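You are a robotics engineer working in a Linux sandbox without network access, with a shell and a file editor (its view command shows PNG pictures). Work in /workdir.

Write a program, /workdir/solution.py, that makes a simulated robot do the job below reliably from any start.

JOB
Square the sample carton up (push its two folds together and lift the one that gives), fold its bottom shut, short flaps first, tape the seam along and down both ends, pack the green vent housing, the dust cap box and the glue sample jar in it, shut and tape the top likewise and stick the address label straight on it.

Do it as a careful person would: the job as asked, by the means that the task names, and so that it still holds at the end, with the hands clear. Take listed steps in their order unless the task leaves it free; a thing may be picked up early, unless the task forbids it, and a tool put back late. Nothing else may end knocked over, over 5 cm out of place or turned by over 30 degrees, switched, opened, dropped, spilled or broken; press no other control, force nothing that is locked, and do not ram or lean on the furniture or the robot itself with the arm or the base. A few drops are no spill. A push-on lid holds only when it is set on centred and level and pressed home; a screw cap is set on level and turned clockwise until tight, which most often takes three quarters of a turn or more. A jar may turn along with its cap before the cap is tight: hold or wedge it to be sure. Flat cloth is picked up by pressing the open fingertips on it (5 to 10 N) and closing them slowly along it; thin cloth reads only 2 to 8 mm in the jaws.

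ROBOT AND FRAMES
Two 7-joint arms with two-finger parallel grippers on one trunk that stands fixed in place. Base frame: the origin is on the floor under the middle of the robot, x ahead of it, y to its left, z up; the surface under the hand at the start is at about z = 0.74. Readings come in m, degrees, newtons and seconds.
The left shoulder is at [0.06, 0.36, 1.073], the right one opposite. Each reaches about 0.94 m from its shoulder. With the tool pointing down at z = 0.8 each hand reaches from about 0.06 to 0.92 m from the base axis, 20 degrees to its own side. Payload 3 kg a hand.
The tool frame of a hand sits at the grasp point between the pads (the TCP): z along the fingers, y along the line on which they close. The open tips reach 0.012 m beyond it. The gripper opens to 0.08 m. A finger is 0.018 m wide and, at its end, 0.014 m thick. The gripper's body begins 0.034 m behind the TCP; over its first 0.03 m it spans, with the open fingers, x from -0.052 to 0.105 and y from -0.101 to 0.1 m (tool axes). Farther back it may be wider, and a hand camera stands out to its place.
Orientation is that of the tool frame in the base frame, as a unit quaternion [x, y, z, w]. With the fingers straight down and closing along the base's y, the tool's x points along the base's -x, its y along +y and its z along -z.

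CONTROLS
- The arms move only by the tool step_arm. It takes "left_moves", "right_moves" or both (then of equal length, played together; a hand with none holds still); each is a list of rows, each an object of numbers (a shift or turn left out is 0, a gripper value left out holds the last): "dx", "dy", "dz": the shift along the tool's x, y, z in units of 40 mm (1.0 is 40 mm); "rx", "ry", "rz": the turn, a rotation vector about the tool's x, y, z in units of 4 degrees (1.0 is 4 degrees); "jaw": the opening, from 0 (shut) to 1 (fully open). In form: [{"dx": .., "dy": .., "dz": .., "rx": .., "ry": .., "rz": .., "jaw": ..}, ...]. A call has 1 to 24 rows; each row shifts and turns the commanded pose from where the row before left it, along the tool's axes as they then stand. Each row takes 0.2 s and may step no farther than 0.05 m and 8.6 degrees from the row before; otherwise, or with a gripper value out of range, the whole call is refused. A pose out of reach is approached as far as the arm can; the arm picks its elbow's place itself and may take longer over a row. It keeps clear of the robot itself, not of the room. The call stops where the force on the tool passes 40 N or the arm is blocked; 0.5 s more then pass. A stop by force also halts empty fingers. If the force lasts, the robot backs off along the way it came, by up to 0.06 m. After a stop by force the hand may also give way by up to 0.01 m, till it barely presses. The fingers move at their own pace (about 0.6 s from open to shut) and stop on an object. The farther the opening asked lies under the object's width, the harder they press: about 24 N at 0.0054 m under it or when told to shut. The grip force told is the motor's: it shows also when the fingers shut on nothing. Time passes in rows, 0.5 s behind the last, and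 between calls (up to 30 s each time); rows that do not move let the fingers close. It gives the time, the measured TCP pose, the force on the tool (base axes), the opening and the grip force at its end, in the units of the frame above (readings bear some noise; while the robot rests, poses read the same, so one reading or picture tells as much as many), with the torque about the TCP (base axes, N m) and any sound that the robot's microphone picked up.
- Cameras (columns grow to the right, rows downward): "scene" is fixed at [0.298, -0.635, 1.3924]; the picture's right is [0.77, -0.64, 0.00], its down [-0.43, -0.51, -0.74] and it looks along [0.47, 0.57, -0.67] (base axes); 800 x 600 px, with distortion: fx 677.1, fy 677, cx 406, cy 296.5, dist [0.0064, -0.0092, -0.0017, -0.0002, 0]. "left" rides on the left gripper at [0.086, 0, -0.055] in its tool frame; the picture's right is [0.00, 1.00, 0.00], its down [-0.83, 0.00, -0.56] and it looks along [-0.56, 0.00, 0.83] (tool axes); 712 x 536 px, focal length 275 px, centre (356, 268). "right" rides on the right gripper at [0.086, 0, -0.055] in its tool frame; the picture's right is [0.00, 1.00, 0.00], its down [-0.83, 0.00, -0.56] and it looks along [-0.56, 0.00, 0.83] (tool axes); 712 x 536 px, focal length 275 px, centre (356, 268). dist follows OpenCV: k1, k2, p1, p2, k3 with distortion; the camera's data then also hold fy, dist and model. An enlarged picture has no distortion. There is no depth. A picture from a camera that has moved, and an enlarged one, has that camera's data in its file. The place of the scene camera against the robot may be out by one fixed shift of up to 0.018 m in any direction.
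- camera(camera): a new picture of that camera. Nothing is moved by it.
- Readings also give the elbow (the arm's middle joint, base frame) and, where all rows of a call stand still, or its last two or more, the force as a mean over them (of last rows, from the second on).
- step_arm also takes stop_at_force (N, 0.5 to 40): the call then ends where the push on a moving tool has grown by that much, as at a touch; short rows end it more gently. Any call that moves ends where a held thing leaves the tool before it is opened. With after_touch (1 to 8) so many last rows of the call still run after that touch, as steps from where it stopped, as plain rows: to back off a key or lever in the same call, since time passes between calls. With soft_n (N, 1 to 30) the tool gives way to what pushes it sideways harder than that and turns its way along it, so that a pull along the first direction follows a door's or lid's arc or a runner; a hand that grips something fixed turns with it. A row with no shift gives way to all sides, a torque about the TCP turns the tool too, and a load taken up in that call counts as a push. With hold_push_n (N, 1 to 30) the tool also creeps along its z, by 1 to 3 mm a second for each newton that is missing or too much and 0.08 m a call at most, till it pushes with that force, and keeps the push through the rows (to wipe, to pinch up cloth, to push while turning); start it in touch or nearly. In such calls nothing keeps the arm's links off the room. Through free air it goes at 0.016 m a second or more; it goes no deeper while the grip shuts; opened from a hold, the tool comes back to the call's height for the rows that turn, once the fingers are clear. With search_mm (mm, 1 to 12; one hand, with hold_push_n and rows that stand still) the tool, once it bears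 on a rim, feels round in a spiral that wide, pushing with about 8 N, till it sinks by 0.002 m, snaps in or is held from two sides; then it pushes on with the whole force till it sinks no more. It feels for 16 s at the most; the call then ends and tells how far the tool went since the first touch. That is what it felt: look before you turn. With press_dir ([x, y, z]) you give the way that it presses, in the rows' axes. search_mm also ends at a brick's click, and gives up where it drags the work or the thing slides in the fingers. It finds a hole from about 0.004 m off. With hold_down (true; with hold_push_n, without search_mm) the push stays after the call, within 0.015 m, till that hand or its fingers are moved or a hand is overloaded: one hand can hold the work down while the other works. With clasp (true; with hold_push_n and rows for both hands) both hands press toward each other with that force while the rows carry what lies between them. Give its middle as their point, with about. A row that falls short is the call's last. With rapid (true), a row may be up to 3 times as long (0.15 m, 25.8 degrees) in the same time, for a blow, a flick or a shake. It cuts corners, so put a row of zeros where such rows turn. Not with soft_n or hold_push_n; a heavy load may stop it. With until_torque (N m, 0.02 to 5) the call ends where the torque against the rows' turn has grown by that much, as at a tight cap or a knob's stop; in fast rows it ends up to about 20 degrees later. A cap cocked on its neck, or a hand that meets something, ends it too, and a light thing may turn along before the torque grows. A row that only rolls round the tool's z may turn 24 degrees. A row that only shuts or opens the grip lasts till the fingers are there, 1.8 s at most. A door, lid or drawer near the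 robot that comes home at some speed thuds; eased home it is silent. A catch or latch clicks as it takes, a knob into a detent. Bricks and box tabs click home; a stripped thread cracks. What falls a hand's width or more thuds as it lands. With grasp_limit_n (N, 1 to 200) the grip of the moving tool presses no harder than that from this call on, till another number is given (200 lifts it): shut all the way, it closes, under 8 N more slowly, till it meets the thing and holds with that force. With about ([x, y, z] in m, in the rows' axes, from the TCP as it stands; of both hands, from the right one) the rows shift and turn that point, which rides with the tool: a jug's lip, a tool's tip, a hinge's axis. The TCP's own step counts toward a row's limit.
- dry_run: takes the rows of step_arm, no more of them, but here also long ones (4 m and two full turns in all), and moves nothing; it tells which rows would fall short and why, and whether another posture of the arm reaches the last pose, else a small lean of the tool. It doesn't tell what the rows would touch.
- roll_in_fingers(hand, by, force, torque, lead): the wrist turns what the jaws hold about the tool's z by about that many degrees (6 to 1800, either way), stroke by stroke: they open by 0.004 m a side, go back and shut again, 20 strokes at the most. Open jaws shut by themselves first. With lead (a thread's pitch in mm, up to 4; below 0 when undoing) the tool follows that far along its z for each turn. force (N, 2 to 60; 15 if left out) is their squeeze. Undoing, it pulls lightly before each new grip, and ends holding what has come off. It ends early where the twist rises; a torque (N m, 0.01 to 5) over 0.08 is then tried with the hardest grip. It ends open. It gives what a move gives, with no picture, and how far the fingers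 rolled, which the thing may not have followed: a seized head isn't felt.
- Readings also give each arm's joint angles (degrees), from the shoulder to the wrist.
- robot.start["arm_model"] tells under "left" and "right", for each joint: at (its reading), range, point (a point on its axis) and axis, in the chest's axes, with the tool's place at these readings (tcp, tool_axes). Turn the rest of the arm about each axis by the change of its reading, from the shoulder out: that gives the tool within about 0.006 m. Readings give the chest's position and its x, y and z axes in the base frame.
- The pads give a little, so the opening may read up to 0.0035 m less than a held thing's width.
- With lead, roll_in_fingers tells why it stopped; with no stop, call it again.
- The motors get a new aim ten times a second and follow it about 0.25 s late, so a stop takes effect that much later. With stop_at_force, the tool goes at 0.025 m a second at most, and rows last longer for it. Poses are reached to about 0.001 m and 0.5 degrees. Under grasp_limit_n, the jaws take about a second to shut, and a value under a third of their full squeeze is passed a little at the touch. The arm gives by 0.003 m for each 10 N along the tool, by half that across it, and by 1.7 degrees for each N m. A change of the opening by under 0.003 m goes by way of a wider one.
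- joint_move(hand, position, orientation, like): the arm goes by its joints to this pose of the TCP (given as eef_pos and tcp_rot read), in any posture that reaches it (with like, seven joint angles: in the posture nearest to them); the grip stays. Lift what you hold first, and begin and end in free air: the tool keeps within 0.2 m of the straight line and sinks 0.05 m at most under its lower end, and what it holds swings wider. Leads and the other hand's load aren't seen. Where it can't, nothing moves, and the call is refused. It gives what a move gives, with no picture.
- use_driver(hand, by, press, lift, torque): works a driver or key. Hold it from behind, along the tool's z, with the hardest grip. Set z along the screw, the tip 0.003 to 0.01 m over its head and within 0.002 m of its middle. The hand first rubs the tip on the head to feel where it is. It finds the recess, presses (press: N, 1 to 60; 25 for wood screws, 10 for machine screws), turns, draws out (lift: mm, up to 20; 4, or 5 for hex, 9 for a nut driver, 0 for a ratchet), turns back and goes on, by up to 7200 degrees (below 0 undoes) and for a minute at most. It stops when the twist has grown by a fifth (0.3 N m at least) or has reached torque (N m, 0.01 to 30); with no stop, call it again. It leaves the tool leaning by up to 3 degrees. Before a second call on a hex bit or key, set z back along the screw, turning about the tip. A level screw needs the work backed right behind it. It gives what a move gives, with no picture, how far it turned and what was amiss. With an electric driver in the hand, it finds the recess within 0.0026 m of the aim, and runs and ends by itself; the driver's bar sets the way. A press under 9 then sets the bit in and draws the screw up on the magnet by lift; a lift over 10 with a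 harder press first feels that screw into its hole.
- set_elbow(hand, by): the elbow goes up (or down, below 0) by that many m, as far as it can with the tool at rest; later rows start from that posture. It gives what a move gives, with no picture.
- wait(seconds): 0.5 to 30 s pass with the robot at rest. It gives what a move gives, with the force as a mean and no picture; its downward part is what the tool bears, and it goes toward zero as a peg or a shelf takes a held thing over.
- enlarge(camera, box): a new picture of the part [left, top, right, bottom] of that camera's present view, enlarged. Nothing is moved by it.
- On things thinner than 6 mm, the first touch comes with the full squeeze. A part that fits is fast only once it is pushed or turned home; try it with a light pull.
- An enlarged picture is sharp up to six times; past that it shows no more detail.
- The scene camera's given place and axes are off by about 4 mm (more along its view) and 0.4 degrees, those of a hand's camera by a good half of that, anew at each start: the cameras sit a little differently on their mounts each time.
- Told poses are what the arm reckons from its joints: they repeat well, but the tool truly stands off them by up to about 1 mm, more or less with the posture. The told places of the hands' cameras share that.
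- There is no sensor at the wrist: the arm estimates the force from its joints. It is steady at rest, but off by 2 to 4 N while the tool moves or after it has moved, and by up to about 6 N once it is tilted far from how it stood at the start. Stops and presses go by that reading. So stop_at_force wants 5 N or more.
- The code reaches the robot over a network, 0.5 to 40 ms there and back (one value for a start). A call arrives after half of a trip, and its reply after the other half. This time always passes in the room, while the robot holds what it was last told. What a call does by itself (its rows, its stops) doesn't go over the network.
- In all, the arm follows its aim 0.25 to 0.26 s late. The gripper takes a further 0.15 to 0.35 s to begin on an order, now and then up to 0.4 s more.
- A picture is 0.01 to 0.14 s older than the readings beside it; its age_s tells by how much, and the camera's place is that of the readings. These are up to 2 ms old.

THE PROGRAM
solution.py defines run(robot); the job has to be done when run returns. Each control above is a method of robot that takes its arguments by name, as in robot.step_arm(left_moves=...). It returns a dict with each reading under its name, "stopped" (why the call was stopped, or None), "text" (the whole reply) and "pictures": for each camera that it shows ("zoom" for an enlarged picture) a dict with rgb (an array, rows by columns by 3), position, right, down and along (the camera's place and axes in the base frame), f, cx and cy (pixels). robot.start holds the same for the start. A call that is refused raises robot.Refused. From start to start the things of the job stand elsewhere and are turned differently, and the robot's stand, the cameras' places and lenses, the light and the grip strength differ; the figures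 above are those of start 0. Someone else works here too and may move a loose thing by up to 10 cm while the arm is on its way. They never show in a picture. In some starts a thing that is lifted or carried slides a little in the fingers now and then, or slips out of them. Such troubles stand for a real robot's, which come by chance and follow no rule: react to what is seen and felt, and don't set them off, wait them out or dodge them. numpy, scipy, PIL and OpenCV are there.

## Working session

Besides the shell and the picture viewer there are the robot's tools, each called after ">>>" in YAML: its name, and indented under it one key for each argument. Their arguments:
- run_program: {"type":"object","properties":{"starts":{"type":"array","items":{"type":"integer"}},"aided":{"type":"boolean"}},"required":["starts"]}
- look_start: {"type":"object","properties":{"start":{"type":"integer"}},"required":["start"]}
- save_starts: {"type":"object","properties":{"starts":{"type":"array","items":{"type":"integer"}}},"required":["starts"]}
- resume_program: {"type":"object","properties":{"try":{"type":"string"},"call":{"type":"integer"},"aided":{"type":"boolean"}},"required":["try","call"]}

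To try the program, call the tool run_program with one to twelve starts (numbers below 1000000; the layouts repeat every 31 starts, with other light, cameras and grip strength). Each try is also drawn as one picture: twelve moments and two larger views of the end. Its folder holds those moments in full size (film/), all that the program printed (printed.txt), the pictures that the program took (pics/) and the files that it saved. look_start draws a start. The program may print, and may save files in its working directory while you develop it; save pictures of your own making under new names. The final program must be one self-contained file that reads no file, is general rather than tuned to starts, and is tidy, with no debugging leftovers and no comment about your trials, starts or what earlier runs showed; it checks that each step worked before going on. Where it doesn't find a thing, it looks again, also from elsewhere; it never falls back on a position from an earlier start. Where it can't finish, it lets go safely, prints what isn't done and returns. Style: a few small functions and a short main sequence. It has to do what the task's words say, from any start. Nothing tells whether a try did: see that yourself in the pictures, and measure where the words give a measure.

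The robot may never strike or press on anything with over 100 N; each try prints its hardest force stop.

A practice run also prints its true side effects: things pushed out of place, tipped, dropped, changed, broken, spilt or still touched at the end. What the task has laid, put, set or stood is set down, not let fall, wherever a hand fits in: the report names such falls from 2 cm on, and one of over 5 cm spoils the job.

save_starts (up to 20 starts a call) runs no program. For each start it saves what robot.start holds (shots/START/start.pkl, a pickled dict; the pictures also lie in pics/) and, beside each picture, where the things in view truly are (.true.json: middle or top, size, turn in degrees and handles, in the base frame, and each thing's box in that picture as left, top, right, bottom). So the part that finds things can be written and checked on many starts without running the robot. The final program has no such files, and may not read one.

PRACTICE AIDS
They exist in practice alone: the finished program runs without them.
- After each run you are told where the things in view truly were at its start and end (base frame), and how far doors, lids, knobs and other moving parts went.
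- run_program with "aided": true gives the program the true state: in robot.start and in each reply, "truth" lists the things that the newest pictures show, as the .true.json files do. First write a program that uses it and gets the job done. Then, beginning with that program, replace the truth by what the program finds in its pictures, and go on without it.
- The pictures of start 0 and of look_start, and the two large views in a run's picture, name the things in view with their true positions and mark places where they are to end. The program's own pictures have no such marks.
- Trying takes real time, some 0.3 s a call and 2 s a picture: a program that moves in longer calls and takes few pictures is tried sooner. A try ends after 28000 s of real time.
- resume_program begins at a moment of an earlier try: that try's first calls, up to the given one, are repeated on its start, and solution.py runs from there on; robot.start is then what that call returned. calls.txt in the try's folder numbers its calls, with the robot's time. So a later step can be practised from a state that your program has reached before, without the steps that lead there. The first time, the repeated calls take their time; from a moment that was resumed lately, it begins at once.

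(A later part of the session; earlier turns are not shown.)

View /workdir/v/m.png

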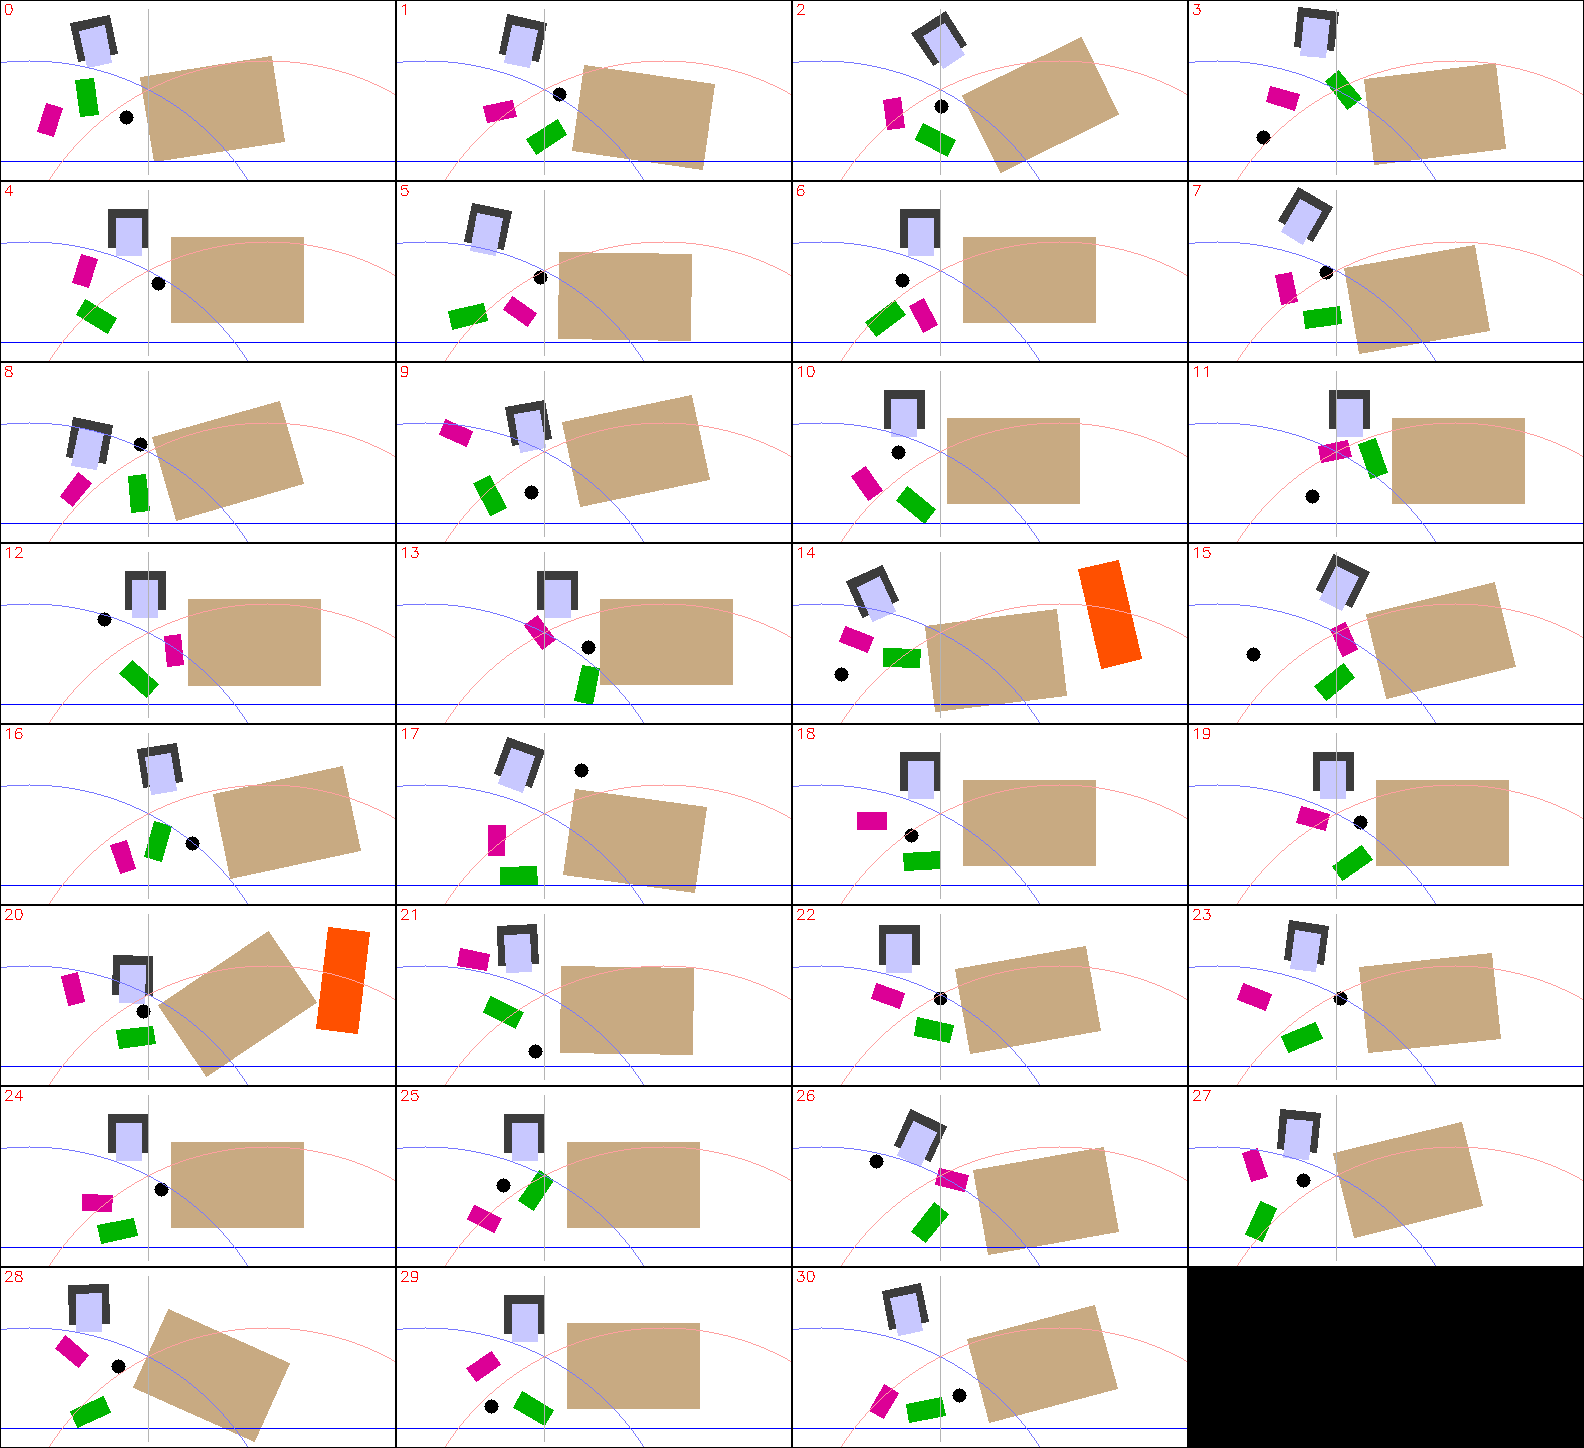

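```bash
cd /workdir && for r in 013 015; do grep -v '^ *$' runs/${r}_start17/printed.txt | tr -s ' ' | tr -d "'" | sed -E 's/bottom\(l.*//; s/ o0.*q/ q/' | cut -c1-120 | grep -E "ST|arc|push|top|over|back|clasp|turn|down|drag|press" | head -62; done
```

```text
#4 4s press r [ 672 -304 765] e[0 0 6] a0.1 F[-6 -3 14] q[ 5 40 0 111 -1 30 14]
#5 6s drag r [ 681 -316 765] e[1 4 6] a0.5 F[-6 3 12] q[ 2 40 2 109 -2 30 6]
 ST ([0.682, -0.207, 0.742], -90.0, 0) wall 2.0 
#12 16s push l [684 -80 752] e[ 3 11 1] a1.1 F[-7 30 9] q[ 26 67 15 61 -18 54 -48]
#12 16s push r [ 681 -496 762] e[ 0 -14 2] a1.2 F[ 1 -25 -2] q[-26 44 14 105 -19 33 -89]
 ST ([0.684, -0.209, 0.742], -91.0, 0) wall 5.1 
#13 18s arc l [683 -79 752] e[2 5 1] a0.7 F[-1 15 4] q[ 26 66 15 62 -17 53 -48]
#13 18s arc r [ 681 -488 803] e[ 0 -7 3] a0.8 F[ 2 -12 2] q[-27 38 16 107 -18 36 -90]
 ST ([0.683, -0.209, 0.742], -91.0, 0) wall 20.1 
#14 21s arc l [681 -72 755] e[0 1 0] a0.3 F[-4 4 -2] q[ 4 66 35 82 -7 26 -67]
#14 21s arc r [ 682 -418 885] e[ 1 -2 2] a0.5 F[-1 -4 2] q[-25 28 20 111 -14 43 -86]
 ST ([0.682, -0.207, 0.746], -90.0, 2) wall 62.3 
#15 23s arc l [681 -73 756] e[ 0 -1 0] a0.3 F[-3 4 -1] q[ 1 68 38 84 -5 24 -71]
#15 23s arc r [ 681 -354 904] e[0 0 1] a0.3 F[ 1 -3 0] q[-20 26 22 111 -14 45 -80]
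 ST ([0.681, -0.209, 0.747], -90.0, 2) wall 87.6 
#16 25s arc l [681 -75 755] e[0 0 0] a0.2 F[-3 4 0] q[ 10 64 29 79 -9 31 -61]
#16 25s arc r [ 681 -438 868] e[0 0 1] a0.2 F[ 0 -2 1] q[-26 30 19 110 -15 42 -88]
 ST ([0.682, -0.209, 0.744], -90.0, 1) wall 53.5 
#17 26s arc l [681 -78 753] e[0 1 0] a0.4 F[-3 6 0] q[ 19 63 21 73 -13 41 -53]
#17 26s arc r [ 681 -466 837] e[ 0 -1 1] a0.2 F[ 0 -5 0] q[-27 34 18 109 -16 39 -90]
 ST ([0.682, -0.21, 0.742], -90.0, 0) wall 38.6 
#18 27s arc l [683 -80 754] e[2 3 3] a0.3 F[-5 14 7] q[ 26 66 15 62 -17 54 -48]
#18 27s arc r [ 681 -485 803] e[ 0 -4 3] a0.5 F[ 2 -9 3] q[-27 38 16 107 -17 36 -90]
 ST ([0.682, -0.21, 0.742], -90.0, 0) wall 24.5 
 ST ([0.682, -0.215, 0.742], -90.0, 0) wall 24.4 
#23 35s arc l [681 -75 756] e[ 0 -1 0] a0.5 F[-1 0 0] q[ 7 65 32 81 -7 28 -65]
#23 35s arc r [ 681 -379 891] e[0 0 0] a0.1 F[ 0 -1 -1] q[-16 27 13 110 12 45 -13]
 ST ([0.681, -0.21, 0.746], -90.0, 2) wall 59.8 
#24 37s arc l [681 -72 757] e[0 0 1] a0.3 F[-2 4 0] q[ 1 67 38 84 -5 24 -71]
#24 37s arc r [ 681 -301 915] e[ 0 -1 2] a0.4 F[-2 -3 1] q[ -7 24 12 111 5 45 0]
 ST ([0.681, -0.213, 0.743], -90.0, 1) wall 88.5 
#25 39s top r [ 682 -301 916] e[1 0 6] a0.9 F[-2 0 10] q[ -5 24 10 111 1 45 4]
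 ST ([0.682, -0.213, 0.742], -90.0, 0) wall 88.7 
 ST ([0.682, -0.213, 0.742], -90.0, 0) wall 88.7 
#28 44s over r [ 682 -261 912] e[1 1 4] a0.5 F[1 0 4] q[ -2 25 11 110 0 45 8]
 ST ([0.682, -0.213, 0.742], -90.0, 0) wall 103.2 
#29 46s over r [ 681 -221 897] e[0 1 2] a0.3 F[1 1 2] q[ 2 27 11 109 -1 44 12]
 ST ([0.682, -0.212, 0.742], -90.0, 0) wall 118.7 
#30 48s over r [ 681 -187 874] e[0 0 1] a0.3 F[ 2 -2 1] q[ 5 31 11 107 -2 42 16]
 ST ([0.681, -0.208, 0.742], -90.0, 0) wall 132.7 
#32 49s back r [ 681 -214 896] e[0 0 2] a0.4 F[-2 0 2] q[ 2 28 11 108 -1 44 13]
 ST ([0.682, -0.207, 0.742], -90.0, 0) wall 119.3 
#33 51s back r [ 681 -245 909] e[0 0 2] a0.4 F[-1 0 2] q[ 0 25 11 110 0 45 10]
 ST ([0.682, -0.207, 0.742], -90.0, 0) wall 107.2 
#34 53s back r [ 681 -278 916] e[0 0 3] a0.4 F[-2 0 5] q[ -3 24 10 110 0 45 6]
 ST ([0.682, -0.207, 0.742], -90.0, 0) wall 95.1 
 ST ([0.682, -0.207, 0.742], -90.0, 0) wall 72.3 
 ST ([0.682, -0.207, 0.742], -90.0, 0) wall 72.3 
 ST ([0.681, -0.208, 0.742], -90.0, 0) wall 132.7 
#3 66s back r [ 682 -263 913] e[1 0 2] a0.3 F[-1 2 3] q[ -1 25 10 110 0 45 8]
 ST ([0.682, -0.208, 0.742], -90.0, 0) wall 101.9 
 ST ([0.682, -0.208, 0.742], -90.0, 0) wall 76.0 
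 fresh [sample carton, back wall, right wall, left wall]
#9 78s clasp l [682 -89 823] e[1 6 1] a0.1 F[ 0 14 4] q[ -4 71 42 97 -26 -24 -85]
#9 78s clasp r [ 682 -366 824] e[ 1 -5 2] a0.6 F[ 2 -8 4] q[ -59 53 53 117 61 25 -192]
 ST ([0.683, -0.227, 0.742], -90.0, 0) wall 89.4 
#10 84s turn l [685 -89 907] e[2 6 0] a0.4 F[-7 13 2] q[ -3 76 56 56 7 73 -49]
#10 84s turn r [ 684 -366 907] e[ 1 -6 -1] a0.3 F[ 0 -11 0] q[-30 57 26 68 22 102 -79]
 ST ([0.602, -0.227, 0.906], -90.0, 90) wall 89.7 
#12 85s down l [685 -89 872] e[ 2 6 -1] a0.5 F[-4 13 3] q[ -2 80 55 53 6 72 -51]
#12 85s down r [ 684 -366 873] e[ 1 -6 0] a0.3 F[ 0 -10 0] q[-30 61 26 66 21 100 -81]
 ST ([0.603, -0.228, 0.872], -90.0, 90) wall 89.9 
 ST ([0.601, -0.228, 0.871], -90.0, 90) wall 89.6 
back bottom flap [0.765, -0.228, 0.963] [0.01, -1.0, 0.0] [0.765, -0.228, 0.922] 0.0
back wall [0.765, -0.228, 0.871] [0.0, 0.0, 1.0] [0.763, -0.348, 0.871] 90.4
right top flap [0.683, -0.349, 0.784] [1.0, 0.0, 0.0] [0.683, -0.349, 0.825] -0.0
left top flap [0.682, -0.106, 0.784] [-1.0, 0.0, 0.0] [0.682, -0.106, 0.825] -0.0
front top flap [0.601, -0.228, 0.78] [0.01, -1.0, 0.0] [0.601, -0.228, 0.821] 0.4
```

```bash
cd /workdir; for r in 011 012; do awk '/^def run\(robot\)/{p=1} p{print} /^_run/{exit}' runs/${r}_start17/solution.py | cut -c1-200 | head -22;  grep -v '^ *$' runs/${r}_start17/printed.txt | tr -s ' ' | tr -d "'" | sed -E 's/bottom\(l.*//; s/ q\[[^]]*\]//' | cut -c1-150 | head -24; done; grep -h -o "heard[^\n]*" runs/03[3-7]*/printed.txt | cut -c1-100 | sort | uniq -c
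```

```text
def run(robot):
    b = Bot(robot)
    C1 = T([.68, -.22, TABLE])
    drag(b, cframe(b), C1)
    b.pic("scene"); b.state()
    C = cframe(b)
    square(b, C)
    b.pic("left")
    for top in (110, 130, 150):
        b.go(right=[rtop(C, a, -.005, np.interp(a, [88, 105], [4, -2])) for a in np.arange(90, top + 1, 4)], hold=3, tag="over"); b.state()
        b.pic("left")
        b.go(right=[rtop(C, a, -.005, np.interp(a, [88, 105], [4, -2])) for a in np.arange(top, 89, -4)], hold=3, tag="back"); b.state()
    b.go(right=rtop(C, 90, .03, -8), step=.004, turn=2); b.state()
    b.call("wait", seconds=10); b.state()
    b.pic("left")

_run = run
#1 2s r [ 672 -304 814] e[0 0 2] a0.3 F[-1 0 0] o0.0801
#2 3s r [ 672 -303 770] e[1 1 0] a0.3 F[-1 -2 -1] o0.0801
#3 4s press r [ 672 -304 765] e[0 0 6] a0.2 F[-6 -3 13] o0.0798
#4 6s drag r [ 682 -328 765] e[2 2 6] a0.5 F[-3 2 12] o0.0798
 ST ([0.683, -0.218, 0.742], -91.0, 0) wall 2.0 
#5 7s r [ 680 -330 811] e[ 0 0 -1] a0.0 F[ 1 -1 -2] o0.0801
 ST ([0.682, -0.218, 0.742], -91.0, 0) wall 2.0 
#7 10s l [684 -80 832] e[0 0 0] a0.2 F[-3 2 0] o0.0501
#7 10s r [ 678 -473 840] e[0 0 0] a0.3 F[0 0 1] o0.0801
#8 11s l [685 -80 768] e[ 0 -1 1] a0.2 F[0 0 1] o0.0501
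#8 11s r [ 678 -473 779] e[0 0 1] a0.2 F[-2 -1 0] o0.0801
#9 12s l [685 -80 752] e[ 1 -1 1] a0.2 F[-1 0 1] o0.0501
#9 12s r [ 678 -474 764] e[1 0 1] a0.2 F[-2 -1 0] o0.0801
#10 14s touch l [686 -90 752] e[2 3 1] a0.2 F[-1 9 2] o0.0501
#10 14s touch r [ 678 -462 764] e[ 0 -4 1] a0.3 F[-1 -9 -1] o0.0801
 ST ([0.683, -0.22, 0.742], -91.0, 0) wall 2.0 
#11 16s push l [687 -92 752] e[ 3 10 1] a0.7 F[-3 24 5] o0.0501
#11 16s push r [ 678 -462 775] e[ 0 -13 3] a1.2 F[ 0 -22 -2] o0.0801
 ST ([0.684, -0.22, 0.745], -91.0, 2) wall 2.0 
#12 18s arc l [687 -88 752] e[3 6 1] a0.3 F[-1 14 3] o0.0501
#12 18s arc r [ 678 -456 815] e[ 0 -11 2] a1.0 F[ 1 -19 2] o0.0801
 ST ([0.683, -0.217, 0.757], -91.0, 7) wall 2.0 
#13 21s arc l [688 -72 754] e[ 3 13 -2] a8.6 F[-4 3 0] o0.0501 stopped in row 12 (right hand): the force on the tool passed its limit at 44 N (the rea
#13 21s arc r [ 681 -426 889] e[ 1 -44 -6] a3.0 F[ 1 -2 1] o0.0801 stopped in row 12 (right hand): the force on the tool passed its limit at 44 N (the
def run(robot):
    b = Bot(robot); b.show = lambda *a: None
    b.pic("scene")
    for tl, tr, zr in ((0, 0, .001), (3, 0, .001), (6, 0, .001), (9, 0, .001), (3, -3, .001), (6, -3, .001), (6, -7, .001), (0, -4, .001), (6, 6, .007), (-3, 0, .001)):
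        C = cframe(b)
        b.go(left=lstop(C, tl, .135, .04), right=rside(C, -.292, .04, tr), jaw=.05)
        b.go(left=lstop(C, tl, .135, -.002), right=rside(C, -.292, zr, tr), step=.008)
        b.go(left=lstop(C, tl, .117, -.002), right=rside(C, -.277, zr, tr), step=.004)
        b.go(right=rside(C, -.277, zr + .007, tr))
        out = []
        for d in np.arange(.004, .0181, .002):
            b.go(left=lstop(C, tl, .12 - d, -.002), right=rside(C, -.28 + d, zr + .007, tr), hold=2)
            out.append((round(d * 1000), round(-b.force("right")[1]), b.T["left wall"]["now"]))
            if out[-1][2] > 2.5: break
        print(tl, tr, zr, out[-2:], b.T["sample carton"]["centre"])
        b.go(left=lstop(C, tl, .135, -.002), right=rside(C, -.292, zr, tr), step=.008)
        b.go(left=lstop(C, tl, .135, .04), right=rside(C, -.292, .04, tr))
        print("  released", b.T["left wall"]["now"])
        if b.T["left wall"]["now"] > 2.05:
            b.go(right=[rside(C, -.2, .04, 0), rside(C, -.2, .009, 0)], step=.02)
            b.go(right=rside(C, -.2, .04, 0)); print("  flattened", b.T["left wall"]["now"])

0 0 0.001 [(10, 21, 2.0), (12, 26, 4.7)] [0.684, -0.22, 0.742]
 released 2.0
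3 0 0.001 [(10, 20, 2.0), (12, 24, 5.0)] [0.685, -0.221, 0.742]
 released 2.0
Traceback (most recent call last):
 File "solution.py", line 182, in run
 try: _run(robot)
 ~~~~^^^^^^^
 File "solution.py", line 165, in run
 b.go(left=lstop(C, tl, .117, -.002), right=rside(C, -.277, zr, tr), step=.004)
 ~~~~^^^^^^^^^^^^^^^^^^^^^^^^^^^^^^^^^^^^^^^^^^^^^^^^^^^^^^^^^^^^^^^^^^^^^^^^^^
 File "solution.py", line 77, in go
 if r["stopped"] and "as was asked" not in r["stopped"]: raise RuntimeError(r["stopped"])
 ^^^^^^^^^^^^^^^^^^^^^^^^^^^^^^^^
RuntimeError: stopped in row 5 (left hand): the force on the tool passed its limit at 40 N (the readings are from after the stop); the commanded pose 
      5 heard: rip
      2 heard: rip, rip
      1 heard: rip, rip, rip
      1 heard: s
```

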